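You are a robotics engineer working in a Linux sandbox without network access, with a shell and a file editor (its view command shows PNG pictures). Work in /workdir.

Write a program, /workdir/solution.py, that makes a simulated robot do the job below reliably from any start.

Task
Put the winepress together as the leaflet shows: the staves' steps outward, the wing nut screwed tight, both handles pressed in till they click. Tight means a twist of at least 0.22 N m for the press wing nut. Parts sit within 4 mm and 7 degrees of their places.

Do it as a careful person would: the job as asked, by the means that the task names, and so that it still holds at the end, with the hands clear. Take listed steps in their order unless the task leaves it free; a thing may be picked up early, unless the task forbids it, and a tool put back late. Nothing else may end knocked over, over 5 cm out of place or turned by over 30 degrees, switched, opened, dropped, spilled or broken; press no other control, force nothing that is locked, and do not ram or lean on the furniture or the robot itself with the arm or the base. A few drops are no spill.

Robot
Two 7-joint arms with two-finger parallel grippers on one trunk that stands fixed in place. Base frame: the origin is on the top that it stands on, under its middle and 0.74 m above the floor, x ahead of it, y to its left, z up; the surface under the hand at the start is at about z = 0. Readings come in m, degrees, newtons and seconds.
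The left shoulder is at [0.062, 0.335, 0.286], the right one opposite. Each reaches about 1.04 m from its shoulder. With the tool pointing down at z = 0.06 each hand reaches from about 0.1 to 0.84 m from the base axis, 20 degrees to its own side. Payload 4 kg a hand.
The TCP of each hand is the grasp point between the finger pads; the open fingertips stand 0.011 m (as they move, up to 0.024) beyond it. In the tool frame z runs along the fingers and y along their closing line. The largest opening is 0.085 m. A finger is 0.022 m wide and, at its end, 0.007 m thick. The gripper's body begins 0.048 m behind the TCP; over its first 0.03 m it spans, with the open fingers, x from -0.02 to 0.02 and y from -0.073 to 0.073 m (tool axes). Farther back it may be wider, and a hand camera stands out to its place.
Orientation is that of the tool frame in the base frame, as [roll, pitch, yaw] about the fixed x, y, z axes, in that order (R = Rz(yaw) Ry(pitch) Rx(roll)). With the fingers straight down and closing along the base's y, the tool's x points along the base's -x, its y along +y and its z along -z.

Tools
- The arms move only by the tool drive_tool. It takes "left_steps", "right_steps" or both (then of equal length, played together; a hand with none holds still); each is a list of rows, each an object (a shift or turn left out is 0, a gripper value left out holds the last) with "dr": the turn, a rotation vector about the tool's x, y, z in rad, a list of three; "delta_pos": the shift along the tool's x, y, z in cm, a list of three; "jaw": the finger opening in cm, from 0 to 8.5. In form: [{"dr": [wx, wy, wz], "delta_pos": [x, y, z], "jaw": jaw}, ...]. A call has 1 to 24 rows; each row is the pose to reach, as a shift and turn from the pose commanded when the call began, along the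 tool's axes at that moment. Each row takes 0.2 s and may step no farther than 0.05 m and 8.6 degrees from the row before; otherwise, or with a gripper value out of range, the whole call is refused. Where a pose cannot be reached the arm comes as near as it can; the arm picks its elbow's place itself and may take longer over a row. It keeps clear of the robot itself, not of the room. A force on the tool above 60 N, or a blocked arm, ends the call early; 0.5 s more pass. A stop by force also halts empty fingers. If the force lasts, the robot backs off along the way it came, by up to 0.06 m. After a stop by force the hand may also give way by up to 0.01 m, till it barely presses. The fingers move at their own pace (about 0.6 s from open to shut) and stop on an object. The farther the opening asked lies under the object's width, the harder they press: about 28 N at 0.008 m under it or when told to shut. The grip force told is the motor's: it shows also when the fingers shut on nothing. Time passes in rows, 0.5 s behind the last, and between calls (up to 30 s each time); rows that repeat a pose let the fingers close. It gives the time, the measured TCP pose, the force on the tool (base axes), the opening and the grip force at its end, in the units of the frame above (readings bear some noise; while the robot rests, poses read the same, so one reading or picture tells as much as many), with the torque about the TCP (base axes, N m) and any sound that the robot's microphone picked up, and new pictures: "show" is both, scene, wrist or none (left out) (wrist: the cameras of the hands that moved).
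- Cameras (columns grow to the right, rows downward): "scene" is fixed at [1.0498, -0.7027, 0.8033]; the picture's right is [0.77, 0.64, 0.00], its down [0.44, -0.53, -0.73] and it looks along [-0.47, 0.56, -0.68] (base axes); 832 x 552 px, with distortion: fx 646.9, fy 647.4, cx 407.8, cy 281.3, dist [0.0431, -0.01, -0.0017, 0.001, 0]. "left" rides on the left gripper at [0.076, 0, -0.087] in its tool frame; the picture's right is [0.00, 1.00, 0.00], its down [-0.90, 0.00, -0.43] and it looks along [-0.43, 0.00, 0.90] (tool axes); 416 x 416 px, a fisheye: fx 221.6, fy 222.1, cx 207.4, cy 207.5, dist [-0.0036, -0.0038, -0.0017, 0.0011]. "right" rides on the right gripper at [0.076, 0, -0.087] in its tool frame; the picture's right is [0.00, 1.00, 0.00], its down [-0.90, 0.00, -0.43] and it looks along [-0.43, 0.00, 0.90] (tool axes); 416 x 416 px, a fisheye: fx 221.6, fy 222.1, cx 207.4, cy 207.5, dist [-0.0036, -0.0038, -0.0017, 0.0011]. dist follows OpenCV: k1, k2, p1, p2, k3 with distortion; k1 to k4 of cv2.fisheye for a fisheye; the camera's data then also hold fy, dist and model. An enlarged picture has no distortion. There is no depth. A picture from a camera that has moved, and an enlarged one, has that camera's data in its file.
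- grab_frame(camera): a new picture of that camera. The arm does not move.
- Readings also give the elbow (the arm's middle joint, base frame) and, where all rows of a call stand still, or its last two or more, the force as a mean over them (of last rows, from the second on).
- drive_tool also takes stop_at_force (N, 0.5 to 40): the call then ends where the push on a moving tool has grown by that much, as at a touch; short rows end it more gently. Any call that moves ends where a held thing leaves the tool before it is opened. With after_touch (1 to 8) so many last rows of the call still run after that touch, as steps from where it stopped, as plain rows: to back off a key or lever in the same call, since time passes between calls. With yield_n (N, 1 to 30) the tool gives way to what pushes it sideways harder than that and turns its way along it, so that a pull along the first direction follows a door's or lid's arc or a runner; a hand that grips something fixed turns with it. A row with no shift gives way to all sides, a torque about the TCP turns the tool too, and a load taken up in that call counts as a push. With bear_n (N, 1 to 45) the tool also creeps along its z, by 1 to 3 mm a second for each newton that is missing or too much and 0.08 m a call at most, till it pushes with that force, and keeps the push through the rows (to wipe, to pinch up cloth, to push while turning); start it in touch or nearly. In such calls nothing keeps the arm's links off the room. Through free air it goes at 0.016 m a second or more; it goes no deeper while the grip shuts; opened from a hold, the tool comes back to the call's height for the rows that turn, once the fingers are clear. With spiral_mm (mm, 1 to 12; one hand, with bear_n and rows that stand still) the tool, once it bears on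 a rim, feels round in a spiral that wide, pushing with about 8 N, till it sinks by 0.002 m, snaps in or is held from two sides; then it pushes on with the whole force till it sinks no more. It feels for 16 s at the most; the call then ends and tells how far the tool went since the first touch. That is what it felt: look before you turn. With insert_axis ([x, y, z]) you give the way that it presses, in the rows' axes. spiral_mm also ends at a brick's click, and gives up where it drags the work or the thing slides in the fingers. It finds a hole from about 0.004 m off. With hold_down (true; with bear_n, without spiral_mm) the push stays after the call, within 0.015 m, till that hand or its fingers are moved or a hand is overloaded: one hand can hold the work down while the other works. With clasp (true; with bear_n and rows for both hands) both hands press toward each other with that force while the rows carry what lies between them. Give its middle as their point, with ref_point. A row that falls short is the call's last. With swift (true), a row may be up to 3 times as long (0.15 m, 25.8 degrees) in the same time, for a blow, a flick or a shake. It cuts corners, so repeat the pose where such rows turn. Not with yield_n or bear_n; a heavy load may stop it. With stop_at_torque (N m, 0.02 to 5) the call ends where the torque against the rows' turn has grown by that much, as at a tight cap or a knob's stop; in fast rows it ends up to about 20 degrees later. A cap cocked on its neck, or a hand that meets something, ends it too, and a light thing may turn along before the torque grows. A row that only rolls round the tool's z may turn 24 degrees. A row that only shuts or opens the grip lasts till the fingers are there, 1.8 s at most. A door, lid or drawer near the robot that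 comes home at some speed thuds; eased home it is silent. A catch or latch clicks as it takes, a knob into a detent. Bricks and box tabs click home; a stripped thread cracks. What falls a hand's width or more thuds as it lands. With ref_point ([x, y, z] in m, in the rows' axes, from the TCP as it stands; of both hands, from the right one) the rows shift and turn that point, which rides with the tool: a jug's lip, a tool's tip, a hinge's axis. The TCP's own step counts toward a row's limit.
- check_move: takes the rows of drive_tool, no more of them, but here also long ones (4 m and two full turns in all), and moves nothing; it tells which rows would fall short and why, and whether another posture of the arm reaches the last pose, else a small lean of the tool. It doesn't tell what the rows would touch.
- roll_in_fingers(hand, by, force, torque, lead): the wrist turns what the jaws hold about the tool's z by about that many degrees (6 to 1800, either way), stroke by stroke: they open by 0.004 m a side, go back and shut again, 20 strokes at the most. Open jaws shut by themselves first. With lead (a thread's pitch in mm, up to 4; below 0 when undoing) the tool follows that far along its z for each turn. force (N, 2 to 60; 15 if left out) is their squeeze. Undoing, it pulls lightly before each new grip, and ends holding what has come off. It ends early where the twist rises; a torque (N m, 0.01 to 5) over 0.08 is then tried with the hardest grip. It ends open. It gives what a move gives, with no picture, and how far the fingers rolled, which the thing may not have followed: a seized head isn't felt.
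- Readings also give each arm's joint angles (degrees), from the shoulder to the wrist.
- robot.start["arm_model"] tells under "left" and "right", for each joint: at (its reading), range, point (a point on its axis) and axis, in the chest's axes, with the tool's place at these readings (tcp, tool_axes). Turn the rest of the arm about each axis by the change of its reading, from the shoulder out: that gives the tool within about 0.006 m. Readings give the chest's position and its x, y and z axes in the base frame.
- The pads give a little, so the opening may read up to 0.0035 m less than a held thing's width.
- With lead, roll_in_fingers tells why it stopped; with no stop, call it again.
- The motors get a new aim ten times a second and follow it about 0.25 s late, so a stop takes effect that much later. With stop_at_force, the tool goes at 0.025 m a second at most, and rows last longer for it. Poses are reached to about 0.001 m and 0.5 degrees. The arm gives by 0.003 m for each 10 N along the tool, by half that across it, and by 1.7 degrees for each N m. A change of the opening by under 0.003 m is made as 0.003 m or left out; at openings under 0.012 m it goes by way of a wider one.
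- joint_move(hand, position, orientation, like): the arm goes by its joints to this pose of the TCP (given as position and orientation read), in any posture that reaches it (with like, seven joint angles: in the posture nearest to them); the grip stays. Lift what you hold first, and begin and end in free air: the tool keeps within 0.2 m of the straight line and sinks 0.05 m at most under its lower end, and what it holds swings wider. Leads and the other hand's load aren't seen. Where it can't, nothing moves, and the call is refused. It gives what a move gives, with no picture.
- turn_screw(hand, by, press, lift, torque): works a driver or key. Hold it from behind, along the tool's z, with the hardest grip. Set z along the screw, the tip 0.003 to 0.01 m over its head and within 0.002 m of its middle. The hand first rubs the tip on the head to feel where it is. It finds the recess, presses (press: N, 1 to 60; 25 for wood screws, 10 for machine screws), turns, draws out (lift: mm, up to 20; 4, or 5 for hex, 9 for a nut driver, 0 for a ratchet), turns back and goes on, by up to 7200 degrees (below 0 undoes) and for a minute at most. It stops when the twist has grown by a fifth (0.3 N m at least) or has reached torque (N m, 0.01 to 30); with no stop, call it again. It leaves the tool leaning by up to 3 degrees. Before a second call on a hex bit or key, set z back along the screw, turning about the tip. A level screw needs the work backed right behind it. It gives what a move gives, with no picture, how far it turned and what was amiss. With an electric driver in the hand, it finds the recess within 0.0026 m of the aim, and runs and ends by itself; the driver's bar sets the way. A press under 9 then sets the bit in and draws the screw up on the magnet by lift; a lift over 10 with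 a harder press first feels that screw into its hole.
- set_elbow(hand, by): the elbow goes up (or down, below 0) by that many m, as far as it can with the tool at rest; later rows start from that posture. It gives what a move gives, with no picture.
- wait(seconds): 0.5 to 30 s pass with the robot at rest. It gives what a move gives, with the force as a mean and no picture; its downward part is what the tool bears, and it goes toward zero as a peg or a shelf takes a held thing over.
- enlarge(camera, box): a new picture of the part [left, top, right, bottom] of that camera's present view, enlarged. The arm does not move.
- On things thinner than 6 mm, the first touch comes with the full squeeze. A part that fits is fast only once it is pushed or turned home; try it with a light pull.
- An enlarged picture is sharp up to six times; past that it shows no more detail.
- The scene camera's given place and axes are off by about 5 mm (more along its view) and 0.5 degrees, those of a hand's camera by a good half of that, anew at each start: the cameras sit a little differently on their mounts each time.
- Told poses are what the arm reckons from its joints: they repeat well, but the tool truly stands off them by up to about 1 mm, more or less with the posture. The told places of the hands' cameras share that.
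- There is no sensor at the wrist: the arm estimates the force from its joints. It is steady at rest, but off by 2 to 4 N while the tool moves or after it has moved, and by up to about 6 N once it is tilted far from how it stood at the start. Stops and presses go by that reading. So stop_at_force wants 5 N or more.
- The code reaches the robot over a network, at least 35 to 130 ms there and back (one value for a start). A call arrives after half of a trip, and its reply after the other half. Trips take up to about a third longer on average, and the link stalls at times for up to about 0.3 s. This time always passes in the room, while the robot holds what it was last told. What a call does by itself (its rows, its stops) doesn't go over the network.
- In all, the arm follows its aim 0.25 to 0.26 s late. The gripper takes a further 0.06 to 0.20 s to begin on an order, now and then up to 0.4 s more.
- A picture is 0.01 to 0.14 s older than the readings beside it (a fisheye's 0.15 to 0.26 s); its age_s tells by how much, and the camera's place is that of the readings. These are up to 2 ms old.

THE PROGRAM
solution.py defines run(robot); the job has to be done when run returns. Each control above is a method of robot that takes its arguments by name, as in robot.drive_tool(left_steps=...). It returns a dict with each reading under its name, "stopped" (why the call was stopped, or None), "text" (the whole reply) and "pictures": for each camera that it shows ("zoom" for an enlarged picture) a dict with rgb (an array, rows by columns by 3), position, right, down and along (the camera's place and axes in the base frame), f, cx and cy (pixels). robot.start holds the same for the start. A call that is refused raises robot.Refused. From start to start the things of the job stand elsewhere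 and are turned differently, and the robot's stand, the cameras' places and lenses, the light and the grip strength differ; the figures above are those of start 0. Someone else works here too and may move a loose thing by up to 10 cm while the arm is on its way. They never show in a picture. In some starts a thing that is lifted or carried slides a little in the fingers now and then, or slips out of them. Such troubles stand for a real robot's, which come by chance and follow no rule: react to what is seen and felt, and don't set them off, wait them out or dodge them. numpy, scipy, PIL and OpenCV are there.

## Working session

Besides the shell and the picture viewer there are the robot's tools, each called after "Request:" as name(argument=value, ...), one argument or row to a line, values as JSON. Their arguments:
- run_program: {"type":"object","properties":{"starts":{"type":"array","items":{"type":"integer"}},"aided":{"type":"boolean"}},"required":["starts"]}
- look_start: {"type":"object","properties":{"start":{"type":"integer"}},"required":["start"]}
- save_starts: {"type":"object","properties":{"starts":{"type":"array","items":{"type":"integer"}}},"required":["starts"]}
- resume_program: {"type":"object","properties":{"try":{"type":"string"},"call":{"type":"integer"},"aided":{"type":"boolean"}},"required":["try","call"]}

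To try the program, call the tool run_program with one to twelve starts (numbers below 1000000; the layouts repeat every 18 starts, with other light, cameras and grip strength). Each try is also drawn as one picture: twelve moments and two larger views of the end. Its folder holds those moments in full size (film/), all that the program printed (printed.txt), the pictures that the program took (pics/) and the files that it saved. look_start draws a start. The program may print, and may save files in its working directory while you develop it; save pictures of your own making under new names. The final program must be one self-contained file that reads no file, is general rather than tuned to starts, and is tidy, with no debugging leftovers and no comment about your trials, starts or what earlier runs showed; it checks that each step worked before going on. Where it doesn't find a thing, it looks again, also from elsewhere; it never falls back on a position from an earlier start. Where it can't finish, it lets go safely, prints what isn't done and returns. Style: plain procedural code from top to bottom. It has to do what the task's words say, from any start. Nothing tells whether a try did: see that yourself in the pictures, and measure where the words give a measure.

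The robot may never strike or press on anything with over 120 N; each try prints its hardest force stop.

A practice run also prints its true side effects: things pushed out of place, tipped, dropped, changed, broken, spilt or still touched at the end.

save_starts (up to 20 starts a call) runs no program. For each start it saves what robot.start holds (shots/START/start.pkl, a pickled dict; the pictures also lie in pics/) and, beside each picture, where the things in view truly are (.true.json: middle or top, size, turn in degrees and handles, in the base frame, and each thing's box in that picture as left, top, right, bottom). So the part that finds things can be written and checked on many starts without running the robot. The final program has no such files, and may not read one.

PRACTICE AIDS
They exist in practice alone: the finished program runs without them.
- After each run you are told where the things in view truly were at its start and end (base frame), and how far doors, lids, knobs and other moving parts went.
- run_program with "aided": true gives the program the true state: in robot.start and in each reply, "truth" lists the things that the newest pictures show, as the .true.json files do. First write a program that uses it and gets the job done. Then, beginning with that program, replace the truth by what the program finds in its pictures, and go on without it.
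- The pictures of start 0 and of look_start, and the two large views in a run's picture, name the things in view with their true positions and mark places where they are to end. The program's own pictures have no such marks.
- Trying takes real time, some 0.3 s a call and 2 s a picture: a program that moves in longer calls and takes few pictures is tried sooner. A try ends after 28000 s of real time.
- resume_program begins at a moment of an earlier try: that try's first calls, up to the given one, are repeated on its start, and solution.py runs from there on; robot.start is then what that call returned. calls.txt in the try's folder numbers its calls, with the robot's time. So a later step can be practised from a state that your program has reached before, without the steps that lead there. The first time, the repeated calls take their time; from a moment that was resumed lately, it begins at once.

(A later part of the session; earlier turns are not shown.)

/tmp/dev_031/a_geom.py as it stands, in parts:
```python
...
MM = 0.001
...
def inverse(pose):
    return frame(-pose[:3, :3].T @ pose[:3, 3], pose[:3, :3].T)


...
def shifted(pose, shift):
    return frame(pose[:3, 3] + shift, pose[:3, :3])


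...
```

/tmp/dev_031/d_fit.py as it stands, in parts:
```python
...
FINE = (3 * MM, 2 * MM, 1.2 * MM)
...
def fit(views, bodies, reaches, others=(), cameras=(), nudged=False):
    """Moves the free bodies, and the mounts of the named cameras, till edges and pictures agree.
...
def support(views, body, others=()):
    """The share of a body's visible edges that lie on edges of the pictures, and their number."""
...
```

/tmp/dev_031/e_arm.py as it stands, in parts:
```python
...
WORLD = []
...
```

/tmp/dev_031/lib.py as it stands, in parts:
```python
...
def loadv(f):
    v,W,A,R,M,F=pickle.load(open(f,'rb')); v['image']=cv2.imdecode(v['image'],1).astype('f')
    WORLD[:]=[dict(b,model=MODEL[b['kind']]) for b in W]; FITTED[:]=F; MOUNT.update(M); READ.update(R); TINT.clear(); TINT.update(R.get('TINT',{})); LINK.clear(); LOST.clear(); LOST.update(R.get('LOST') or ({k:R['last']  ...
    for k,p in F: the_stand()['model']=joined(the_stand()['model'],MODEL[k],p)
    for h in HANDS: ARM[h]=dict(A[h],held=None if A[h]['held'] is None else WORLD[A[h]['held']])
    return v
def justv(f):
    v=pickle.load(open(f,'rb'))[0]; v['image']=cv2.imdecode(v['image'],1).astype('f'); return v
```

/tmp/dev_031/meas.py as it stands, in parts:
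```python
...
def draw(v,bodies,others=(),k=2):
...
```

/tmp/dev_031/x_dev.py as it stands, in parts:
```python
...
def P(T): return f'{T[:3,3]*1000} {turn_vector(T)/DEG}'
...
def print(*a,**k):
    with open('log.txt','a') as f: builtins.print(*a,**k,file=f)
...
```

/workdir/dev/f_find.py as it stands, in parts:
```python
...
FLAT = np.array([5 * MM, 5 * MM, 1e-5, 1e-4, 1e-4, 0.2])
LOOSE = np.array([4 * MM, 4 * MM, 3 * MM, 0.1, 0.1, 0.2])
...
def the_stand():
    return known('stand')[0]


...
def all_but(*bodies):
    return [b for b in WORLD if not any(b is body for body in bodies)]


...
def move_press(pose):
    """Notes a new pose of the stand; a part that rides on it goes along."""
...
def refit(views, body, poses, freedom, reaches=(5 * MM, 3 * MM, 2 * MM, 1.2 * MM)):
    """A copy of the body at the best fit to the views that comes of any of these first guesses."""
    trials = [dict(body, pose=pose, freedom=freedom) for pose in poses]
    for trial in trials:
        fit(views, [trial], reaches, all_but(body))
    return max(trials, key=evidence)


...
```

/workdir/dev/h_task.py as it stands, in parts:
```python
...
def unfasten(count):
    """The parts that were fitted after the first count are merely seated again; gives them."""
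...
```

Request:
run_program(
  starts=[0,1,2,3,4,5,6,7,8,9,10,11],
)

```text
start 0: the program ran to its end; ended at 1660 s after 968 calls; force stops 0; side effects: none; picture: runs/032_start0/film.png
truly, at the start (base frame, m): winepress stand middle [0.525, -0.076, 0.088], turned -119.0 degrees; oak stave middle [0.685, -0.467, 0.058], turned 0.0 degrees; oak stave middle [0.685, -0.411, 0.058], turned 0.0 degrees; oak stave middle [0.685, -0.355, 0.058], turned 0.0 degrees; oak stave middle [0.685, -0.299, 0.058], turned 0.0 degrees; oak stave middle [0.685, -0.243, 0.058], turned 0.0 degrees; oak stave middle [0.615, -0.467, 0.058], turned 0.0 degrees; oak stave middle [0.615, -0.411, 0.058], turned 0.0 degrees; oak stave middle [0.615, -0.355, 0.058], turned 0.0 degrees; oak stave middle [0.615, -0.299, 0.058], turned 0.0 degrees; oak stave middle [0.615, -0.243, 0.058], turned 0.0 degrees; press plate middle [0.459, -0.47, 0.031], turned -175.0 degrees; press block middle [0.487, -0.382, 0.021], turned 106.0 degrees; press block middle [0.515, -0.257, 0.021], turned 90.0 degrees; thrust collar middle [0.417, -0.289, 0.013], turned 126.0 degrees; wide hoop middle [0.651, 0.173, 0.015], turned 87.0 degrees
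truly, at the end (base frame, m): winepress stand middle [0.525, -0.076, 0.088], turned -119.0 degrees; oak stave middle [0.482, -0.103, 0.086], turned -156.0 degrees; oak stave middle [0.505, -0.129, 0.086], turned -119.0 degrees; oak stave middle [0.538, -0.135, 0.086], turned -83.0 degrees; oak stave middle [0.57, -0.121, 0.086], turned -47.0 degrees; oak stave middle [0.587, -0.091, 0.086], turned -11.0 degrees; oak stave middle [0.559, -0.032, 0.086], turned 62.0 degrees; oak stave middle [0.478, -0.069, 0.086], turned 168.0 degrees; oak stave middle [0.494, -0.039, 0.086], turned 134.0 degrees; oak stave middle [0.526, -0.025, 0.086], turned 97.0 degrees; oak stave middle [0.583, -0.057, 0.086], turned 25.0 degrees; press plate middle [0.532, -0.079, 0.077], turned -136.0 degrees; press block middle [0.532, -0.08, 0.136], turned 150.0 degrees; press block middle [0.532, -0.079, 0.111], turned 154.0 degrees; thrust collar middle [0.532, -0.08, 0.153], turned 87.0 degrees; wide hoop middle [0.532, -0.08, 0.083], turned 61.0 degrees

start 1: the program ran to its end; ended at 1346 s after 865 calls; force stops 0; side effects: none; picture: runs/032_start1/film.png
truly, at the start (base frame, m): winepress stand middle [0.5, -0.012, 0.088], turned -89.0 degrees; oak stave middle [0.685, -0.417, 0.058], turned 0.0 degrees; oak stave middle [0.685, -0.361, 0.058], turned 0.0 degrees; oak stave middle [0.685, -0.305, 0.058], turned 0.0 degrees; oak stave middle [0.685, -0.249, 0.058], turned 0.0 degrees; oak stave middle [0.685, -0.193, 0.058], turned 0.0 degrees; oak stave middle [0.615, -0.417, 0.058], turned 0.0 degrees; oak stave middle [0.615, -0.361, 0.058], turned 0.0 degrees; oak stave middle [0.615, -0.305, 0.058], turned 0.0 degrees; oak stave middle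 [0.615, -0.249, 0.058], turned 0.0 degrees; oak stave middle [0.615, -0.193, 0.058], turned 0.0 degrees; press plate middle [0.475, -0.387, 0.031], turned 90.0 degrees; press block middle [0.525, -0.258, 0.021], turned -92.0 degrees; press block middle [0.476, -0.151, 0.018], turned 116.0 degrees; thrust collar middle [0.456, -0.278, 0.013], turned 126.0 degrees; wide hoop middle [0.659, 0.244, 0.015], turned 5.0 degrees
truly, at the end (base frame, m): winepress stand middle [0.5, -0.012, 0.088], turned -89.0 degrees; oak stave middle [0.455, -0.03, 0.086], turned -161.0 degrees; oak stave middle [0.476, -0.058, 0.086], turned -125.0 degrees; oak stave middle [0.51, -0.067, 0.086], turned -89.0 degrees; oak stave middle [0.542, -0.057, 0.086], turned -52.0 degrees; oak stave middle [0.54, 0.034, 0.086], turned 55.0 degrees; oak stave middle [0.455, 0.005, 0.086], turned 163.0 degrees; oak stave middle [0.475, 0.032, 0.086], turned 127.0 degrees; oak stave middle [0.507, 0.044, 0.086], turned 91.0 degrees; oak stave middle [0.561, -0.027, 0.086], turned -17.0 degrees; oak stave middle [0.561, 0.007, 0.086], turned 20.0 degrees; press plate middle [0.489, -0.042, 0.148], turned 141.0 degrees; press block middle [0.525, -0.258, 0.021], turned -92.0 degrees; press block middle [0.476, -0.151, 0.018], turned 116.0 degrees; thrust collar middle [0.456, -0.278, 0.013], turned 126.0 degrees; wide hoop middle [0.507, -0.013, 0.083], turned -89.0 degrees

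start 2: the program ran to its end; ended at 1599 s after 933 calls; force stops 0; side effects: none; picture: runs/032_start2/film.png
truly, at the start (base frame, m): winepress stand middle [0.521, 0.005, 0.088], turned -84.0 degrees; oak stave middle [0.585, -0.417, 0.058], turned 0.0 degrees; oak stave middle [0.585, -0.361, 0.058], turned 0.0 degrees; oak stave middle [0.585, -0.305, 0.058], turned 0.0 degrees; oak stave middle [0.585, -0.249, 0.058], turned 0.0 degrees; oak stave middle [0.585, -0.193, 0.058], turned 0.0 degrees; oak stave middle [0.515, -0.417, 0.058], turned 0.0 degrees; oak stave middle [0.515, -0.361, 0.058], turned 0.0 degrees; oak stave middle [0.515, -0.305, 0.058], turned 0.0 degrees; oak stave middle [0.515, -0.249, 0.058], turned 0.0 degrees; oak stave middle [0.515, -0.193, 0.058], turned 0.0 degrees; press plate middle [0.375, -0.387, 0.031], turned 90.0 degrees; press block middle [0.415, -0.285, 0.021], turned 90.0 degrees; press block middle [0.408, -0.147, 0.017], turned -92.0 degrees; thrust collar middle [0.268, -0.276, 0.005], turned -81.0 degrees; wide hoop middle [0.549, 0.231, 0.015], turned 89.0 degrees
truly, at the end (base frame, m): winepress stand middle [0.522, 0.005, 0.088], turned -84.0 degrees; oak stave middle [0.48, -0.017, 0.086], turned -156.0 degrees; oak stave middle [0.476, 0.017, 0.086], turned 168.0 degrees; oak stave middle [0.493, 0.047, 0.086], turned 132.0 degrees; oak stave middle [0.525, 0.061, 0.086], turned 96.0 degrees; oak stave middle [0.558, 0.054, 0.086], turned 61.0 degrees; oak stave middle [0.503, -0.042, 0.086], turned -120.0 degrees; oak stave middle [0.536, -0.049, 0.086], turned -84.0 degrees; oak stave middle [0.568, -0.035, 0.086], turned -48.0 degrees; oak stave middle [0.585,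 -0.005, 0.086], turned -12.0 degrees; oak stave middle [0.581, 0.029, 0.086], turned 24.0 degrees; press plate middle [0.531, 0.006, 0.077], turned -174.0 degrees; press block middle [0.531, 0.007, 0.111], turned 94.0 degrees; press block middle [0.53, 0.006, 0.136], turned -175.0 degrees; thrust collar middle [0.531, 0.006, 0.153], turned -162.0 degrees; wide hoop middle [0.531, 0.006, 0.083], turned 97.0 degrees

start 3: the program ran to its end; ended at 1292 s after 401 calls; force stops 0; side effects: none; picture: runs/032_start3/film.png
truly, at the start (base frame, m): winepress stand middle [0.442, 0.008, 0.088], turned 87.0 degrees; oak stave middle [0.635, -0.417, 0.058], turned 0.0 degrees; oak stave middle [0.635, -0.361, 0.058], turned 0.0 degrees; oak stave middle [0.635, -0.305, 0.058], turned 0.0 degrees; oak stave middle [0.635, -0.249, 0.058], turned 0.0 degrees; oak stave middle [0.635, -0.193, 0.058], turned 0.0 degrees; oak stave middle [0.565, -0.417, 0.058], turned 0.0 degrees; oak stave middle [0.565, -0.361, 0.058], turned 0.0 degrees; oak stave middle [0.565, -0.305, 0.058], turned 0.0 degrees; oak stave middle [0.565, -0.249, 0.058], turned 0.0 degrees; oak stave middle [0.565, -0.193, 0.058], turned 0.0 degrees; press plate middle [0.433, -0.407, 0.031], turned 33.0 degrees; press block middle [0.508, -0.295, 0.021], turned -16.0 degrees; press block middle [0.465, -0.207, 0.021], turned 90.0 degrees; thrust collar middle [0.313, -0.268, 0.005], turned 170.0 degrees; wide hoop middle [0.597, 0.227, 0.015], turned 91.0 degrees
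truly, at the end (base frame, m): winepress stand middle [0.442, 0.008, 0.088], turned 86.0 degrees; oak stave middle [0.505, -0.323, 0.059], turned -9.0 degrees; oak stave middle [0.527, -0.269, 0.058], turned -9.0 degrees; oak stave middle [0.598, -0.186, 0.016], turned 171.0 degrees; oak stave middle [0.435, -0.114, 0.02], turned -8.0 degrees; oak stave middle [0.486, -0.012, 0.086], turned -22.0 degrees; oak stave middle [0.469, 0.051, 0.086], turned 49.0 degrees; oak stave middle [0.464, -0.039, 0.086], turned -57.0 degrees; oak stave middle [0.404, 0.055, 0.086], turned 122.0 degrees; oak stave middle [0.437, 0.064, 0.086], turned 87.0 degrees; oak stave middle [0.487, 0.022, 0.086], turned 14.0 degrees; press plate middle [0.296, -0.273, 0.031], turned 21.0 degrees; press block middle [0.401, -0.18, 0.021], turned -26.0 degrees; press block middle [0.375, -0.096, 0.021], turned 78.0 degrees; thrust collar middle [0.218, -0.24, 0.005], turned -131.0 degrees; wide hoop middle [0.597, 0.227, 0.015], turned 91.0 degrees

start 4: the program ran to its end; ended at 845 s after 618 calls; force stops 0; side effects: none; picture: runs/032_start4/film.png
truly, at the start (base frame, m): winepress stand middle [0.562, 0.081, 0.088], turned -155.0 degrees; oak stave middle [0.685, -0.317, 0.058], turned 0.0 degrees; oak stave middle [0.685, -0.261, 0.058], turned 0.0 degrees; oak stave middle [0.685, -0.205, 0.058], turned 0.0 degrees; oak stave middle [0.685, -0.149, 0.058], turned 0.0 degrees; oak stave middle [0.685, -0.093, 0.058], turned 0.0 degrees; oak stave middle [0.615, -0.317, 0.058], turned 0.0 degrees; oak stave middle [0.615, -0.261, 0.058], turned 0.0 degrees; oak stave middle [0.615, -0.205, 0.058], turned 0.0 degrees; oak stave middle [0.615, -0.149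, 0.058], turned 0.0 degrees; oak stave middle [0.615, -0.093, 0.058], turned 0.0 degrees; press plate middle [0.457, -0.315, 0.031], turned 103.0 degrees; press block middle [0.537, -0.181, 0.021], turned 104.0 degrees; press block middle [0.515, -0.107, 0.021], turned 90.0 degrees; thrust collar middle [0.439, -0.215, 0.013], turned -151.0 degrees; wide hoop middle [0.66, 0.368, 0.015], turned -99.0 degrees
truly, at the end (base frame, m): winepress stand middle [0.562, 0.081, 0.088], turned -155.0 degrees; oak stave middle [0.54, 0.026, 0.086], turned -119.0 degrees; oak stave middle [0.56, 0.126, 0.086], turned 97.0 degrees; oak stave middle [0.529, 0.112, 0.086], turned 133.0 degrees; oak stave middle [0.572, 0.02, 0.086], turned -83.0 degrees; oak stave middle [0.517, 0.05, 0.086], turned -155.0 degrees; oak stave middle [0.615, 0.095, 0.086], turned 25.0 degrees; oak stave middle [0.514, 0.083, 0.086], turned 169.0 degrees; oak stave middle [0.602, 0.033, 0.086], turned -47.0 degrees; oak stave middle [0.592, 0.119, 0.086], turned 61.0 degrees; oak stave middle [0.619, 0.062, 0.086], turned -11.0 degrees; press plate middle [0.513, -0.04, 0.046], turned 153.0 degrees; press block middle [0.537, -0.181, 0.021], turned 104.0 degrees; press block middle [0.515, -0.107, 0.021], turned 90.0 degrees; thrust collar middle [0.439, -0.215, 0.013], turned -151.0 degrees; wide hoop middle [0.566, 0.07, 0.082], turned -155.0 degrees

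start 5: the program ran to its end; ended at 1592 s after 919 calls; force stops 0; side effects: none; picture: runs/032_start5/film.png
truly, at the start (base frame, m): winepress stand middle [0.596, -0.021, 0.088], turned 118.0 degrees; oak stave middle [0.631, -0.42, 0.058], turned 0.0 degrees; oak stave middle [0.631, -0.364, 0.058], turned 0.0 degrees; oak stave middle [0.631, -0.308, 0.058], turned 0.0 degrees; oak stave middle [0.631, -0.252, 0.058], turned 0.0 degrees; oak stave middle [0.631, -0.196, 0.058], turned 0.0 degrees; oak stave middle [0.561, -0.42, 0.058], turned 0.0 degrees; oak stave middle [0.561, -0.364, 0.058], turned 0.0 degrees; oak stave middle [0.561, -0.308, 0.058], turned 0.0 degrees; oak stave middle [0.561, -0.252, 0.058], turned 0.0 degrees; oak stave middle [0.561, -0.196, 0.058], turned 0.0 degrees; press plate middle [0.412, -0.409, 0.031], turned 157.0 degrees; press block middle [0.438, -0.284, 0.021], turned -167.0 degrees; press block middle [0.403, -0.181, 0.021], turned 27.0 degrees; thrust collar middle [0.372, -0.292, 0.013], turned -129.0 degrees; wide hoop middle [0.599, 0.228, 0.015], turned 92.0 degrees
truly, at the end (base frame, m): winepress stand middle [0.596, -0.021, 0.088], turned 118.0 degrees; oak stave middle [0.55, -0.065, 0.086], turned -134.0 degrees; oak stave middle [0.533, -0.035, 0.086], turned -171.0 degrees; oak stave middle [0.538, -0.001, 0.086], turned 155.0 degrees; oak stave middle [0.596, 0.03, 0.086], turned 82.0 degrees; oak stave middle [0.643, -0.016, 0.086], turned 11.0 degrees; oak stave middle [0.627, 0.015, 0.086], turned 47.0 degrees; oak stave middle [0.58, -0.08, 0.086], turned -98.0 degrees; oak stave middle [0.614, -0.074, 0.086], turned -61.0 degrees; oak stave middle [0.562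, 0.024, 0.086], turned 118.0 degrees; oak stave middle [0.638, -0.05, 0.086], turned -26.0 degrees; press plate middle [0.588, -0.026, 0.077], turned -175.0 degrees; press block middle [0.589, -0.025, 0.136], turned -153.0 degrees; press block middle [0.588, -0.026, 0.111], turned 28.0 degrees; thrust collar middle [0.588, -0.025, 0.153], turned -119.0 degrees; wide hoop middle [0.589, -0.026, 0.083], turned 118.0 degrees

start 6: the program ran to its end; ended at 1520 s after 826 calls; force stops 0; side effects: none; picture: runs/032_start6/film.png
truly, at the start (base frame, m): winepress stand middle [0.55, -0.019, 0.088], turned -152.0 degrees; oak stave middle [0.685, -0.415, 0.058], turned 1.0 degrees; oak stave middle [0.684, -0.359, 0.058], turned 1.0 degrees; oak stave middle [0.683, -0.303, 0.058], turned 1.0 degrees; oak stave middle [0.682, -0.247, 0.058], turned 1.0 degrees; oak stave middle [0.681, -0.191, 0.058], turned 1.0 degrees; oak stave middle [0.615, -0.417, 0.058], turned 1.0 degrees; oak stave middle [0.614, -0.361, 0.058], turned 1.0 degrees; oak stave middle [0.613, -0.305, 0.058], turned 1.0 degrees; oak stave middle [0.612, -0.249, 0.058], turned 1.0 degrees; oak stave middle [0.611, -0.193, 0.058], turned 1.0 degrees; press plate middle [0.475, -0.389, 0.031], turned 91.0 degrees; press block middle [0.566, -0.277, 0.021], turned 97.0 degrees; press block middle [0.512, -0.208, 0.021], turned 91.0 degrees; thrust collar middle [0.424, -0.29, 0.013], turned -150.0 degrees; wide hoop middle [0.645, 0.22, 0.015], turned 90.0 degrees
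truly, at the end (base frame, m): winepress stand middle [0.55, -0.018, 0.088], turned -152.0 degrees; oak stave middle [0.505, -0.052, 0.086], turned -152.0 degrees; oak stave middle [0.499, -0.018, 0.086], turned 171.0 degrees; oak stave middle [0.515, 0.013, 0.086], turned 136.0 degrees; oak stave middle [0.545, 0.029, 0.086], turned 100.0 degrees; oak stave middle [0.579, 0.024, 0.086], turned 63.0 degrees; oak stave middle [0.529, -0.076, 0.086], turned -116.0 degrees; oak stave middle [0.563, -0.081, 0.086], turned -80.0 degrees; oak stave middle [0.594, -0.065, 0.086], turned -44.0 degrees; oak stave middle [0.609, -0.034, 0.086], turned -8.0 degrees; oak stave middle [0.603, 0.0, 0.086], turned 29.0 degrees; press plate middle [0.554, -0.026, 0.077], turned 153.0 degrees; press block middle [0.554, -0.026, 0.136], turned -153.0 degrees; press block middle [0.554, -0.025, 0.111], turned 118.0 degrees; thrust collar middle [0.554, -0.026, 0.153], turned -81.0 degrees; wide hoop middle [0.554, -0.026, 0.083], turned -153.0 degrees

start 7: the simulator could not run this start; take another

start 8: the program ran to its end; ended at 1374 s after 703 calls; force stops 0; side effects: none; picture: runs/032_start8/film.png
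truly, at the start (base frame, m): winepress stand middle [0.567, -0.008, 0.088], turned 11.0 degrees; oak stave middle [0.635, -0.417, 0.058], turned 0.0 degrees; oak stave middle [0.635, -0.361, 0.058], turned 0.0 degrees; oak stave middle [0.635, -0.305, 0.058], turned 0.0 degrees; oak stave middle [0.635, -0.249, 0.058], turned 0.0 degrees; oak stave middle [0.635, -0.193, 0.058], turned 0.0 degrees; oak stave middle [0.565, -0.417, 0.058], turned 0.0 degrees; oak stave middle [0.565, -0.361, 0.058], turned 0.0 degrees; oak stave middle [0.565, -0.305, 0.058], turned 0.0 degrees; oak stave middle [0.565, -0.249, 0.058], turned 0.0 degrees; oak stave middle [0.565, -0.193, 0.058], turned 0.0 degrees; press plate middle [0.425, -0.387, 0.031], turned 90.0 degrees; press block middle [0.5, -0.283, 0.021], turned -18.0 degrees; press block middle [0.465, -0.207, 0.021], turned 90.0 degrees; thrust collar middle [0.4, -0.215, 0.013], turned -152.0 degrees; wide hoop middle [0.625, 0.219, 0.015], turned 16.0 degrees
truly, at the end (base frame, m): winepress stand middle [0.567, -0.008, 0.088], turned 11.0 degrees; oak stave middle [0.526, -0.041, 0.086], turned -133.0 degrees; oak stave middle [0.511, -0.01, 0.086], turned -170.0 degrees; oak stave middle [0.558, -0.056, 0.086], turned -97.0 degrees; oak stave middle [0.539, 0.048, 0.086], turned 119.0 degrees; oak stave middle [0.572, 0.054, 0.086], turned 83.0 degrees; oak stave middle [0.603, 0.04, 0.086], turned 47.0 degrees; oak stave middle [0.515, 0.024, 0.086], turned 154.0 degrees; oak stave middle [0.594, -0.048, 0.087], turned -61.0 degrees; oak stave middle [0.615, -0.023, 0.086], turned -25.0 degrees; oak stave middle [0.619, 0.01, 0.086], turned 11.0 degrees; press plate middle [0.565, 0.001, 0.077], turned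 132.0 degrees; press block middle [0.465, -0.323, 0.021], turned -50.0 degrees; press block middle [0.562, -0.031, 0.117], turned 164.0 degrees; thrust collar middle [0.4, -0.215, 0.013], turned -152.0 degrees; wide hoop middle [0.565, -0.001, 0.083], turned 10.0 degrees

start 9: the program ran to its end; ended at 1496 s after 759 calls; force stops 0; side effects: none; picture: runs/032_start9/film.png
truly, at the start (base frame, m): winepress stand middle [0.528, -0.058, 0.088], turned -178.0 degrees; oak stave middle [0.685, -0.467, 0.058], turned 0.0 degrees; oak stave middle [0.685, -0.411, 0.058], turned 0.0 degrees; oak stave middle [0.685, -0.355, 0.058], turned 0.0 degrees; oak stave middle [0.685, -0.299, 0.058], turned 0.0 degrees; oak stave middle [0.685, -0.243, 0.058], turned 0.0 degrees; oak stave middle [0.615, -0.467, 0.058], turned 0.0 degrees; oak stave middle [0.615, -0.411, 0.058], turned 0.0 degrees; oak stave middle [0.615, -0.355, 0.058], turned 0.0 degrees; oak stave middle [0.615, -0.299, 0.058], turned 0.0 degrees; oak stave middle [0.615, -0.243, 0.058], turned 0.0 degrees; press plate middle [0.475, -0.437, 0.031], turned 90.0 degrees; press block middle [0.527, -0.298, 0.021], turned 155.0 degrees; press block middle [0.52, -0.207, 0.018], turned 90.0 degrees; thrust collar middle [0.406, -0.263, 0.013], turned -18.0 degrees; wide hoop middle [0.629, 0.185, 0.015], turned -91.0 degrees
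truly, at the end (base frame, m): winepress stand middle [0.528, -0.058, 0.088], turned -178.0 degrees; oak stave middle [0.486, -0.099, 0.086], turned -142.0 degrees; oak stave middle [0.514, -0.118, 0.086], turned -106.0 degrees; oak stave middle [0.475, -0.068, 0.086], turned -178.0 degrees; oak stave middle [0.547, -0.117, 0.086], turned -70.0 degrees; oak stave middle [0.543, -0.015, 0.086], turned 74.0 degrees; oak stave middle [0.571, -0.034, 0.086], turned 38.0 degrees; oak stave middle [0.51, -0.016, 0.086], turned 110.0 degrees; oak stave middle [0.485, -0.036, 0.086], turned 146.0 degrees; oak stave middle [0.573, -0.096, 0.086], turned -34.0 degrees; oak stave middle [0.583, -0.064, 0.086], turned 2.0 degrees; press plate middle [0.473, -0.438, 0.031], turned 90.0 degrees; press block middle [0.524, -0.298, 0.021], turned 156.0 degrees; press block middle [0.51, -0.196, 0.017], turned 96.0 degrees; thrust collar middle [0.403, -0.264, 0.013], turned -18.0 degrees; wide hoop middle [0.528, -0.068, 0.081], turned 2.0 degrees

start 10: the program ran to its end; ended at 898 s after 284 calls; force stops 0; side effects: none; picture: runs/032_start10/film.png
truly, at the start (base frame, m): winepress stand middle [0.58, -0.033, 0.088], turned -179.0 degrees; oak stave middle [0.635, -0.417, 0.058], turned 0.0 degrees; oak stave middle [0.635, -0.361, 0.058], turned 0.0 degrees; oak stave middle [0.635, -0.305, 0.058], turned 0.0 degrees; oak stave middle [0.635, -0.249, 0.058], turned 0.0 degrees; oak stave middle [0.635, -0.193, 0.058], turned 0.0 degrees; oak stave middle [0.565, -0.417, 0.058], turned 0.0 degrees; oak stave middle [0.565, -0.361, 0.058], turned 0.0 degrees; oak stave middle [0.565, -0.305, 0.058], turned 0.0 degrees; oak stave middle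 [0.565, -0.249, 0.058], turned 0.0 degrees; oak stave middle [0.565, -0.193, 0.058], turned 0.0 degrees; press plate middle [0.407, -0.378, 0.031], turned 23.0 degrees; press block middle [0.465, -0.285, 0.021], turned 90.0 degrees; press block middle [0.422, -0.157, 0.019], turned 158.0 degrees; thrust collar middle [0.374, -0.277, 0.013], turned -88.0 degrees; wide hoop middle [0.6, 0.232, 0.015], turned -94.0 degrees
truly, at the end (base frame, m): winepress stand middle [0.58, -0.033, 0.088], turned -179.0 degrees; oak stave middle [0.635, -0.417, 0.058], turned 0.0 degrees; oak stave middle [0.635, -0.361, 0.058], turned 0.0 degrees; oak stave middle [0.635, -0.305, 0.058], turned 0.0 degrees; oak stave middle [0.563, 0.011, 0.086], turned 108.0 degrees; oak stave middle [0.597, 0.011, 0.086], turned 73.0 degrees; oak stave middle [0.625, -0.009, 0.086], turned 37.0 degrees; oak stave middle [0.565, -0.361, 0.058], turned 0.0 degrees; oak stave middle [0.565, -0.305, 0.058], turned 0.0 degrees; oak stave middle [0.625, -0.074, 0.086], turned -35.0 degrees; oak stave middle [0.636, -0.041, 0.086], turned 0.0 degrees; press plate middle [0.407, -0.378, 0.031], turned 23.0 degrees; press block middle [0.465, -0.285, 0.021], turned 90.0 degrees; press block middle [0.422, -0.157, 0.019], turned 158.0 degrees; thrust collar middle [0.374, -0.277, 0.013], turned -88.0 degrees; wide hoop middle [0.6, 0.232, 0.015], turned -94.0 degrees

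start 11: the program ran to its end; ended at 970 s after 601 calls; force stops 0; side effects: none; picture: runs/032_start11/film.png
truly, at the start (base frame, m): winepress stand middle [0.513, -0.011, 0.088], turned 9.0 degrees; oak stave middle [0.635, -0.417, 0.058], turned 0.0 degrees; oak stave middle [0.635, -0.361, 0.058], turned 0.0 degrees; oak stave middle [0.635, -0.305, 0.058], turned 0.0 degrees; oak stave middle [0.635, -0.249, 0.058], turned 0.0 degrees; oak stave middle [0.635, -0.193, 0.058], turned 0.0 degrees; oak stave middle [0.565, -0.417, 0.058], turned 0.0 degrees; oak stave middle [0.565, -0.361, 0.058], turned 0.0 degrees; oak stave middle [0.565, -0.305, 0.058], turned 0.0 degrees; oak stave middle [0.565, -0.249, 0.058], turned 0.0 degrees; oak stave middle [0.565, -0.193, 0.058], turned 0.0 degrees; press plate middle [0.425, -0.387, 0.031], turned 90.0 degrees; press block middle [0.517, -0.312, 0.021], turned 15.0 degrees; press block middle [0.465, -0.207, 0.021], turned 90.0 degrees; thrust collar middle [0.387, -0.294, 0.013], turned 125.0 degrees; wide hoop middle [0.615, 0.254, 0.015], turned 176.0 degrees
truly, at the end (base frame, m): winepress stand middle [0.513, -0.011, 0.088], turned 9.0 degrees; oak stave middle [0.474, -0.04, 0.086], turned -135.0 degrees; oak stave middle [0.459, -0.01, 0.086], turned -171.0 degrees; oak stave middle [0.464, 0.022, 0.086], turned 153.0 degrees; oak stave middle [0.488, 0.046, 0.086], turned 117.0 degrees; oak stave middle [0.521, 0.051, 0.086], turned 81.0 degrees; oak stave middle [0.55, 0.036, 0.086], turned 45.0 degrees; oak stave middle [0.503, -0.056, 0.086], turned -99.0 degrees; oak stave middle [0.536, -0.05, 0.086], turned -63.0 degrees; oak stave middle [0.559, -0.026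, 0.086], turned -27.0 degrees; oak stave middle [0.566, 0.006, 0.086], turned 8.0 degrees; press plate middle [0.425, -0.387, 0.031], turned 90.0 degrees; press block middle [0.517, -0.312, 0.021], turned 15.0 degrees; press block middle [0.465, -0.207, 0.021], turned 90.0 degrees; thrust collar middle [0.387, -0.294, 0.013], turned 125.0 degrees; wide hoop middle [0.51, -0.001, 0.081], turned -171.0 degrees
```

```bash
cd /workdir; for s in 0 1 2 3 4 5 6 7 8 9 10 11; do echo "--- $s"; grep -E "^(Trying|Stopped|END|The |Traceback|  PUT|  tighten True|  pressed|DROP|TURNED|LEAF)|crack" runs/032_start$s/log.txt 2>/dev/null| cut -c1-130 | uniq -c | sed 's/^ *//' ; done
```

```text
--- 0
1 DROP 0 stave [106s #59 320r] [589.29 -94.47 120.77] low 71 r 59
1 Trying again: dropped on purpose.
1 DROP 5 stave [577s #282 1948r] [ 559.65 -203.16   91.51] low 41 r 126
1 Trying again: dropped on purpose.
1 DROP 14 block [1031s #557 3708r] [532.19 -79.77 201.2 ] low 189 r 0
1 Trying again: dropped on purpose.
1   tighten True 0.7
1 LEAF 17 [-45.56 233.8    0.  ] [1509s #850 5884r]
1 Trying again: laid by the leaflet.
1   pressed [1587s #908 6107r] {'snap', 'heard'}
1 TURNED 18 15 [1630s #940 6216r] [-5.   7.8  4.3]
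1   pressed [1654s #959 6309r] {'snap', 'heard'}
1 END [1659s #965 6320r] 19 stand [532.09 -80.28  -0.  ] [  -0.    -0.  -119.6]
--- 1
1 DROP 1 stave [136s #84 413r] [549.79  18.12 210.94] low 161 r 51
1 Trying again: dropped on purpose.
1 DROP 10 wide [524s #347 1575r] [507.85 -11.23 196.1 ] low 189 r 1
1 Trying again: dropped on purpose.
1 DROP 12 plate [774s #508 2710r] [507.47 -10.99 212.93] low 190 r 0
1 Trying again: dropped on purpose.
1 Stopped: the press plate was not found. Not done: press plate, press block, press block, thrust collar, wing nut, handle, handle.
1 END [1252s #862 4530r] 12 stand [507.76 -11.89  -0.  ] [  0.     0.   -88.68]
--- 2
1 DROP 8 stave [351s #262 1024r] [ 508.03 -221.17   90.72] low 40 r 228
1 Trying again: dropped on purpose.
1 DROP 9 stave [621s #381 2299r] [ 548.55 -274.9    89.43] low 39 r 282
1 Trying again: dropped on purpose.
1 DROP 14 block [1156s #663 4864r] [530.41   5.37 212.85] low 200 r 0
1 Trying again: dropped on purpose.
1   tighten True 0.59
1 Stopped: test time is up. Not done: handle, handle.
1 END [1599s #930 6731r] 17 stand [530.49   6.02   0.  ] [  0.    0.  -83.8]
--- 3
1 DROP 4 stave [253s #165 746r] [438.1  -17.21 241.09] low 191 r 24
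1 Trying again: dropped on purpose.
1 Trying again: the stave slipped out of the fingers.
2 Trying again: the stave is not where it was seen.
1 Stopped: test time is up. Not done: stave, stave, stave, stave, wide hoop, narrow hoop, press plate, press block, press block, thr
1 END [1291s #398 6676r] 6 stand [434.16   6.6   -0.  ] [ 0.    0.   86.42]
--- 4
1 DROP 1 stave [140s #85 418r] [600.21  44.83 180.62] low 130 r 43
1 Trying again: dropped on purpose.
1 DROP 11 narrow [613s #408 1942r] [566.03  71.55 197.52] low 190 r 0
1 Trying again: dropped on purpose.
1 Trying again: the narrow hoop has dropped into its place.
1 DROP 12 plate [658s #447 2138r] [566.09  71.29 212.29] low 190 r 0
1 Trying again: dropped on purpose.
11 Trying again: the stand is not to be seen.
1 Stopped: the press plate could not be fitted. Not done: press plate, press block, press block, thrust collar, wing nut, handle, ha
1 END [664s #615 3290r] 12 stand [566.45  71.44   0.  ] [  -0.     -0.   -155.33]
--- 5
1 DROP 5 stave [297s #189 878r] [615.19 -72.95 196.14] low 146 r 55
1 Trying again: dropped on purpose.
1   tighten True 0.56
1 LEAF 17 [-69.78 234.49  -0.  ] [1380s #766 5109r]
1 Trying again: laid by the leaflet.
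1   pressed [1465s #826 5391r] {'snap', 'heard'}
1 TURNED 18 17 [1509s #855 5549r] [ 5.3 -1.7  5.9]
1   pressed [1530s #871 5654r] {'snap', 'heard'}
1 Trying again: the wing nut has turned since it was tightened.
1   tighten True 0.8
1 END [1587s #916 5971r] 19 stand [589.3  -24.68   0.  ] [  0.     0.   117.88]
--- 6
1 DROP 7 stave [300s #231 885r] [ 585.01 -171.52   92.85] low 43 r 150
1 Trying again: dropped on purpose.
1 DROP 8 stave [464s #312 1593r] [ 573.47 -246.59  106.21] low 56 r 222
1 Trying again: dropped on purpose.
1 DROP 14 block [1059s #557 5250r] [554.2  -24.94 199.87] low 187 r 0
1 Trying again: dropped on purpose.
1   tighten True 0.72
1 Stopped: test time is up. Not done: handle, handle.
1 END [1520s #823 7108r] 17 stand [554.29 -25.32   0.  ] [  -0.     -0.   -152.44]
--- 7
1 DROP 3 stave [208s #137 615r] [474.92 -33.52 210.33] low 160 r 56
1 Trying again: dropped on purpose.
1 Trying again: the stave is not where it was seen.
--- 8
1 DROP 5 stave [268s #187 809r] [592.16 -47.64 196.85] low 147 r 55
1 Trying again: dropped on purpose.
1 Trying again: the stave is not where it was seen.
1 Trying again: the wide hoop slipped out of the fingers.
1 Trying again: the narrow hoop slipped out of the fingers.
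1 DROP 13 block [968s #557 4971r] [565.77  -0.34 201.54] low 189 r 1
1 Trying again: dropped on purpose.
1 Trying again: the fingers missed the press block.
1 Trying again: the press block would not go in.
1 Stopped: test time is up. Not done: press block, press block, thrust collar, wing nut, handle, handle.
1 END [1374s #700 6432r] 13 stand [565.72   0.02   0.  ] [ 0.   -0.   10.88]
--- 9
1 DROP 3 stave [215s #136 638r] [573.76 -95.73 196.43] low 146 r 56
1 Trying again: dropped on purpose.
1 Trying again: the stave has dropped into its place.
2 Trying again: the stave slipped out of the fingers.
1 Trying again: the wide hoop slipped out of the fingers.
1 DROP 10 wide [1353s #603 5648r] [528.33 -65.4  197.12] low 190 r 1
1 Trying again: dropped on purpose.
10 Trying again: the stand is not to be seen.
1 Stopped: the wide hoop could not be fitted. Not done: wide hoop, narrow hoop, press plate, press block, press block, thrust collar
1 END [1359s #756 6123r] 10 stand [527.47 -65.63  -0.  ] [  -0.      0.   -177.97]
--- 10
1 DROP 3 stave [203s #137 590r] [ 596.39 -160.71  178.17] low 128 r 120
1 Trying again: dropped on purpose.
1 Trying again: the stave is not where it was seen.
1 Stopped: test time is up. Not done: stave, stave, stave, stave, stave, wide hoop, narrow hoop, press plate, press block, press blo
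1 END [898s #281 6337r] 5 stand [581.44 -40.9   -0.  ] [  -0.     -0.   -179.35]
--- 11
1 Trying again: the stave slipped out of the fingers.
1 DROP 7 stave [407s #259 1235r] [503.3  -56.27 195.85] low 146 r 55
1 Trying again: dropped on purpose.
1 DROP 11 narrow [795s #430 3056r] [512.51  -1.33 195.2 ] low 188 r 0
1 Trying again: dropped on purpose.
11 Trying again: the stand is not to be seen.
1 Stopped: the narrow hoop could not be fitted. Not done: narrow hoop, press plate, press block, press block, thrust collar, wing nu
1 END [800s #598 4002r] 11 stand [512.49  -1.58  -0.  ] [0.   0.   8.88]
```

```bash
cd /workdir; cat > /tmp/v1.py <<'EOF'
exec(open('/workdir/dev/lib.py').read())
import glob
rows=[]
for s,k in((4,12),(9,10),(11,11)):
    fs=sorted(glob.glob(f'/workdir/runs/032_start{s}/v*_{k}_find_press_*'))
    fs=fs[-105:] if s==9 else fs
    i=[j for j,f in enumerate(fs)]
    n0=int([l for l in open(f'/workdir/runs/032_start{s}/log.txt') if l.startswith(f'DROP {k} ')][0].split('#')[1].split()[0])
    fs=[f for f in sorted(glob.glob(f'/workdir/runs/032_start{s}/v*_{k}_find_press_*')) if int(f.split('/v')[-1][:4])>n0][:3]
    vs=[justv(f) for f in fs[:2]]+[loadv(fs[2])]; st=the_stand(); trial=dict(st,freedom=FLAT)
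    fit(vs,[trial],[3*MM,2*MM,1.2*MM],all_but(st),nudged=True)
    print(s,fs[0],trial['support'],[support([v],trial,all_but(st)) for v in vs],P(inverse(st['pose'])@trial['pose']))
    rows.append(np.hstack([cv2.resize(draw(v,[trial],all_but(st)),(520,440)) for v in vs]))
cv2.imwrite('/workdir/pics/m.png',np.vstack(rows))
EOF
python3 /tmp/v1.py
```

```text
4 /workdir/runs/032_start4/v0451_12_find_press_left.pkl 0.4891733925471051 [(0.4826565297206234, 1878), (0.42946365010689724, 1698), (0.5518807937897129, 1812)] [ 0.01 -0.01 -0.  ] [-0.   -0.    0.28]
9 /workdir/runs/032_start9/v0607_10_find_press_left.pkl 0.47746647788588914 [(0.407962373813004, 1600), (0.47463192763111856, 1699), (0.5510847947637262, 1576)] [-0.1  -0.12  0.  ] [ 0.  -0.   0.2]
11 /workdir/runs/032_start11/v0434_11_find_press_left.pkl 0.49612808818008924 [(0.4904989593882797, 1792), (0.47644574831480657, 1713), (0.5199471458114934, 1839)] [-0.32 -0.6   0.  ] [0.  0.  0.1]
```

View /workdir/pics/m.png

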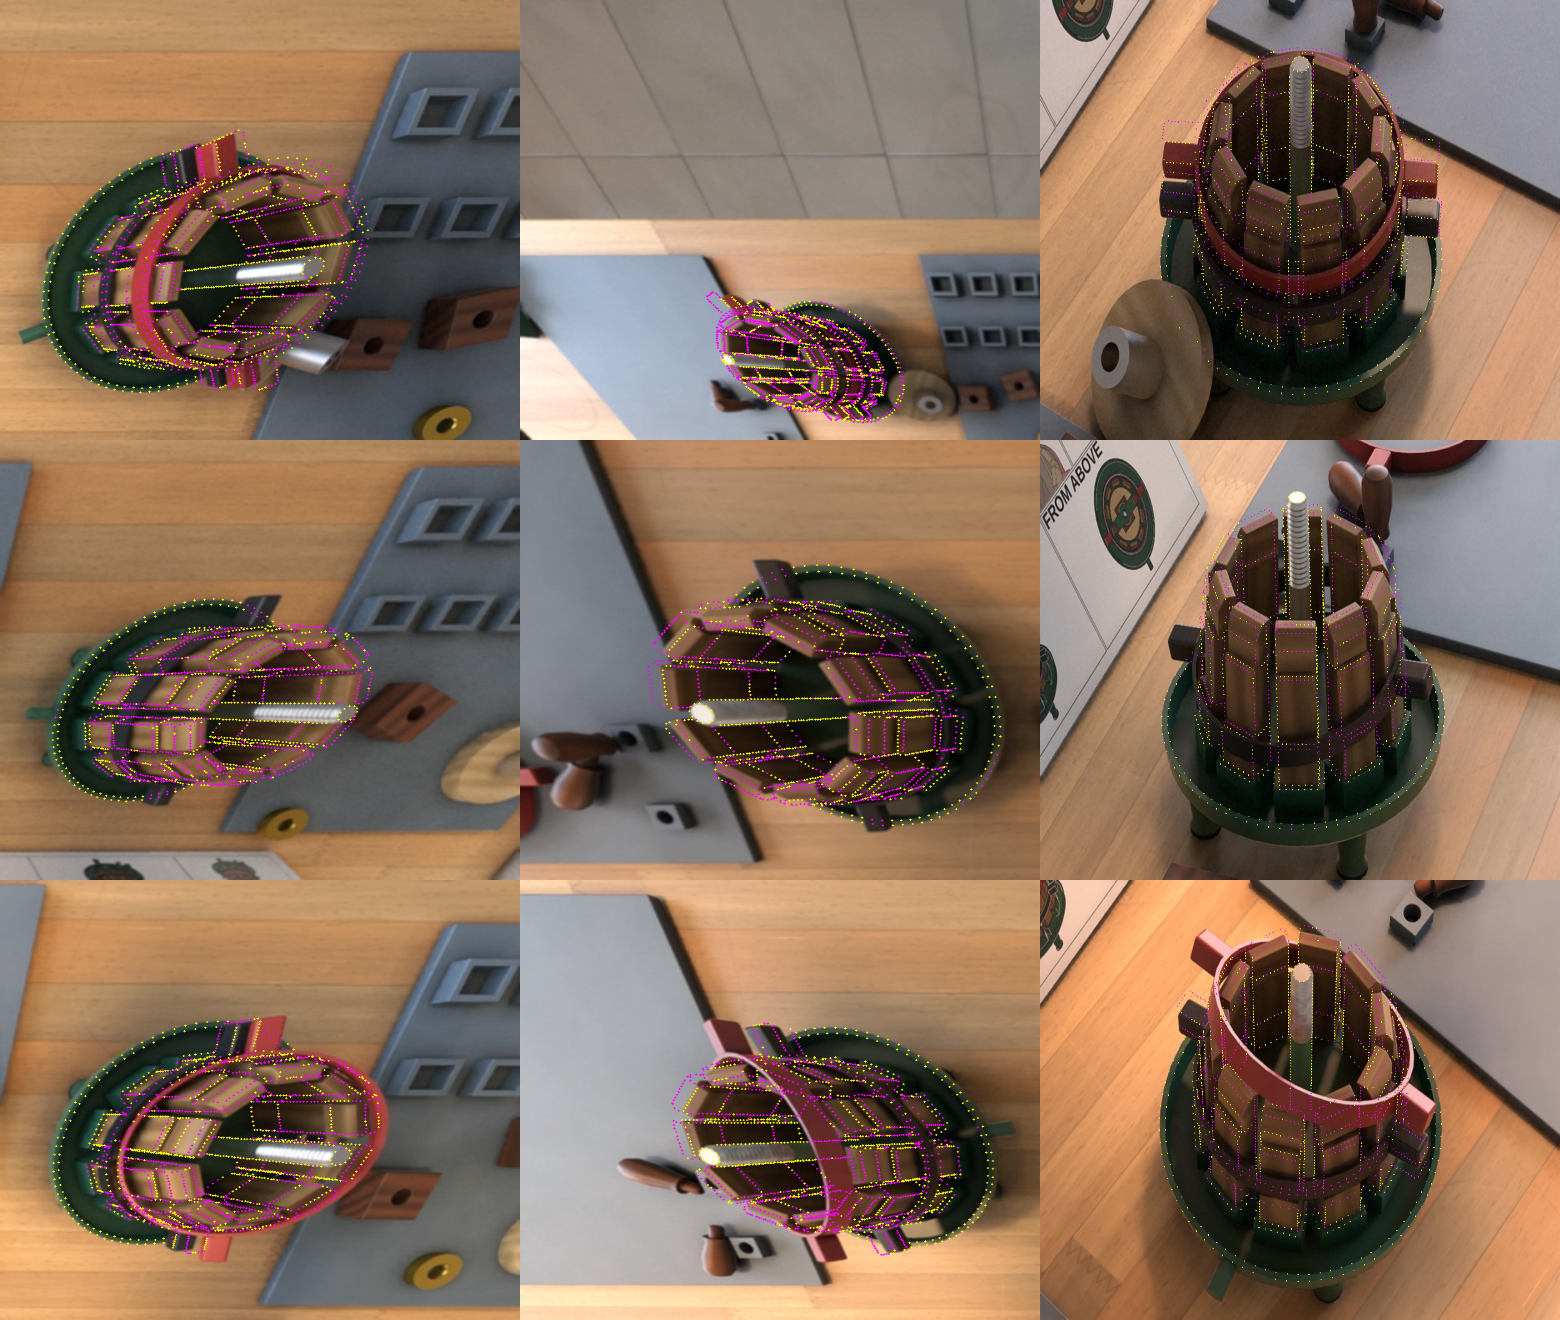

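```bash
cd /workdir; cat > /tmp/v2.py <<'EOF'
exec(open('/workdir/dev/lib.py').read())
import glob
def views(s,k):
    n0=int([l for l in open(f'/workdir/runs/032_start{s}/log.txt') if l.startswith(f'DROP {k} ')][0].split('#')[1].split()[0])
    fs=[f for f in sorted(glob.glob(f'/workdir/runs/032_start{s}/v*_{k}_find_press_*')) if int(f.split('/v')[-1][:4])>n0][:3]
    return [justv(f) for f in fs[:2]]+[loadv(fs[2])]
for s,k in((4,11),(4,12),(9,10),(11,11),(1,10),(1,12)):
    vs=views(s,k); st=the_stand(); trial=dict(st,freedom=FLAT)
    fit(vs,[trial],[3*MM,2*MM,1.2*MM],all_but(st),nudged=True); sup=trial['support']
    parts=unfasten(0); trial=dict(st,freedom=FLAT); fit(vs,[trial],[3*MM,2*MM,1.2*MM],all_but(st),nudged=True); move_press(trial['pose'])
    print(s,k,'whole',round(sup,2),'bare',trial['support'],trial['shown'])
    for b in parts[::3]+parts[10:]:
        x=refit(vs,b,[shifted(b['pose'],Z*h*MM) for h in((0,) if b['kind']=='stave' else(0,-4,-8,-12,-16))],LOOSE*(.5,.5,1,.5,.5,.2),FINE); d=inverse(b['pose'])@x['pose']
        print('   ',b['kind'],f"{support(vs,b,WORLD)[0]:.2f}->{x['support']:.2f}",'was z',round(b['pose'][2,3]*1000,1),P(d))
EOF
python3 /tmp/v2.py
```

```text
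4 11 whole 0.68 bare 0.7794578230289393 924
    stave 0.52->0.73 was z 36.5 [ 1.12 -0.63  0.57] [-0.16 -1.41  0.79]
    stave 0.76->0.76 was z 36.4 [-0.08 -0.01 -0.02] [-0.01 -0.17  1.84]
    stave 0.69->0.69 was z 36.5 [0.84 0.24 0.24] [ 0.01 -0.21  1.55]
    stave 0.48->0.62 was z 36.4 [-1.02  0.23  1.57] [-0.69 -0.79 -1.08]
    wide 0.74->0.75 was z 76.3 [-0.16  0.11  0.4 ] [-0.04  0.41  0.7 ]
4 12 whole 0.49 bare 0.7552351795599687 907
    stave 0.53->0.55 was z 36.5 [-0.6   3.95 -3.23] [0.21 1.22 2.46]
    stave 0.45->0.67 was z 36.4 [ 0.42  0.03 -0.99] [ 0.06 -2.15  0.58]
    stave 0.51->0.63 was z 36.5 [-1.84 -0.52 -0.3 ] [-0.69  2.27  2.03]
    stave 0.42->0.53 was z 36.4 [ 0.65  3.45 -3.95] [ 2.12 -0.29  2.36]
    wide 0.44->0.60 was z 76.3 [ 1.47  1.94 -7.44] [ 1.53 -1.68 -1.37]
    narrow 0.41->0.57 was z 114.4 [  0.87  -0.93 -15.77] [-2.23 -1.19  0.93]
9 10 whole 0.48 bare 0.8042248786867197 953
    stave 0.27->0.48 was z 37.2 [-2.73 -3.39  1.53] [-3.92  2.01  2.53]
    stave 0.34->0.56 was z 36.7 [ 1.71 -1.54  3.35] [ 0.66 -1.2  -0.75]
    stave 0.30->0.51 was z 36.5 [ 0.53 -0.35 -3.88] [ 1.81  0.01 -0.18]
    stave 0.42->0.55 was z 36.6 [ 0.82 -1.07 -3.91] [-1.72 -1.04  4.36]
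11 11 whole 0.5 bare 0.8125856640112744 926
    stave 0.30->0.50 was z 37.9 [-1.73 -1.71  0.26] [-3.21  1.14 10.26]
    stave 0.38->0.52 was z 37.0 [-1.86  0.88  3.11] [ 1.69  1.58 -0.5 ]
    stave 0.44->0.70 was z 36.3 [ 1.    0.44 -1.32] [-0.53 -2.15  0.25]
    stave 0.44->0.63 was z 38.5 [-1.8  -3.1  -1.09] [-3.32  0.58  1.44]
    wide 0.33->0.58 was z 76.2 [ 0.3  -0.24  0.87] [3.54 2.67 2.08]
1 10 whole 0.72 bare 0.8162713437970626 971
    stave 0.75->0.75 was z 37.1 [ 0.05 -0.07 -0.94] [-0.32 -0.1  -0.78]
    stave 0.83->0.82 was z 36.5 [ 0.63  0.27 -0.12] [ 0.15 -0.47  0.23]
    stave 0.90->0.93 was z 36.9 [-0.59  0.09 -0.22] [-0.    0.39  0.43]
    stave 0.72->0.74 was z 36.8 [ 0.05  0.7  -0.76] [ 0.43 -0.09  0.28]
1 12 whole 0.66 bare 0.7876445936070133 930
    stave 0.85->0.85 was z 37.1 [ 0.15 -0.45 -0.69] [-0.36 -0.14  0.3 ]
    stave 0.72->0.72 was z 36.5 [ 0.94  0.29 -0.04] [ 0.18 -0.91 -0.24]
    stave 0.67->0.70 was z 36.9 [ 0.96  0.04 -0.37] [ 0.09 -0.32  1.43]
    stave 0.42->0.51 was z 36.8 [ 1.56 -1.3  -0.07] [-1.5   0.16 -1.07]
    wide 0.71->0.80 was z 76.5 [-0.86  0.26 -0.08] [0.49 0.06 0.08]
    narrow 0.55->0.80 was z 115.3 [-1.25  0.4  -0.75] [-0.08  0.04  0.18]
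```

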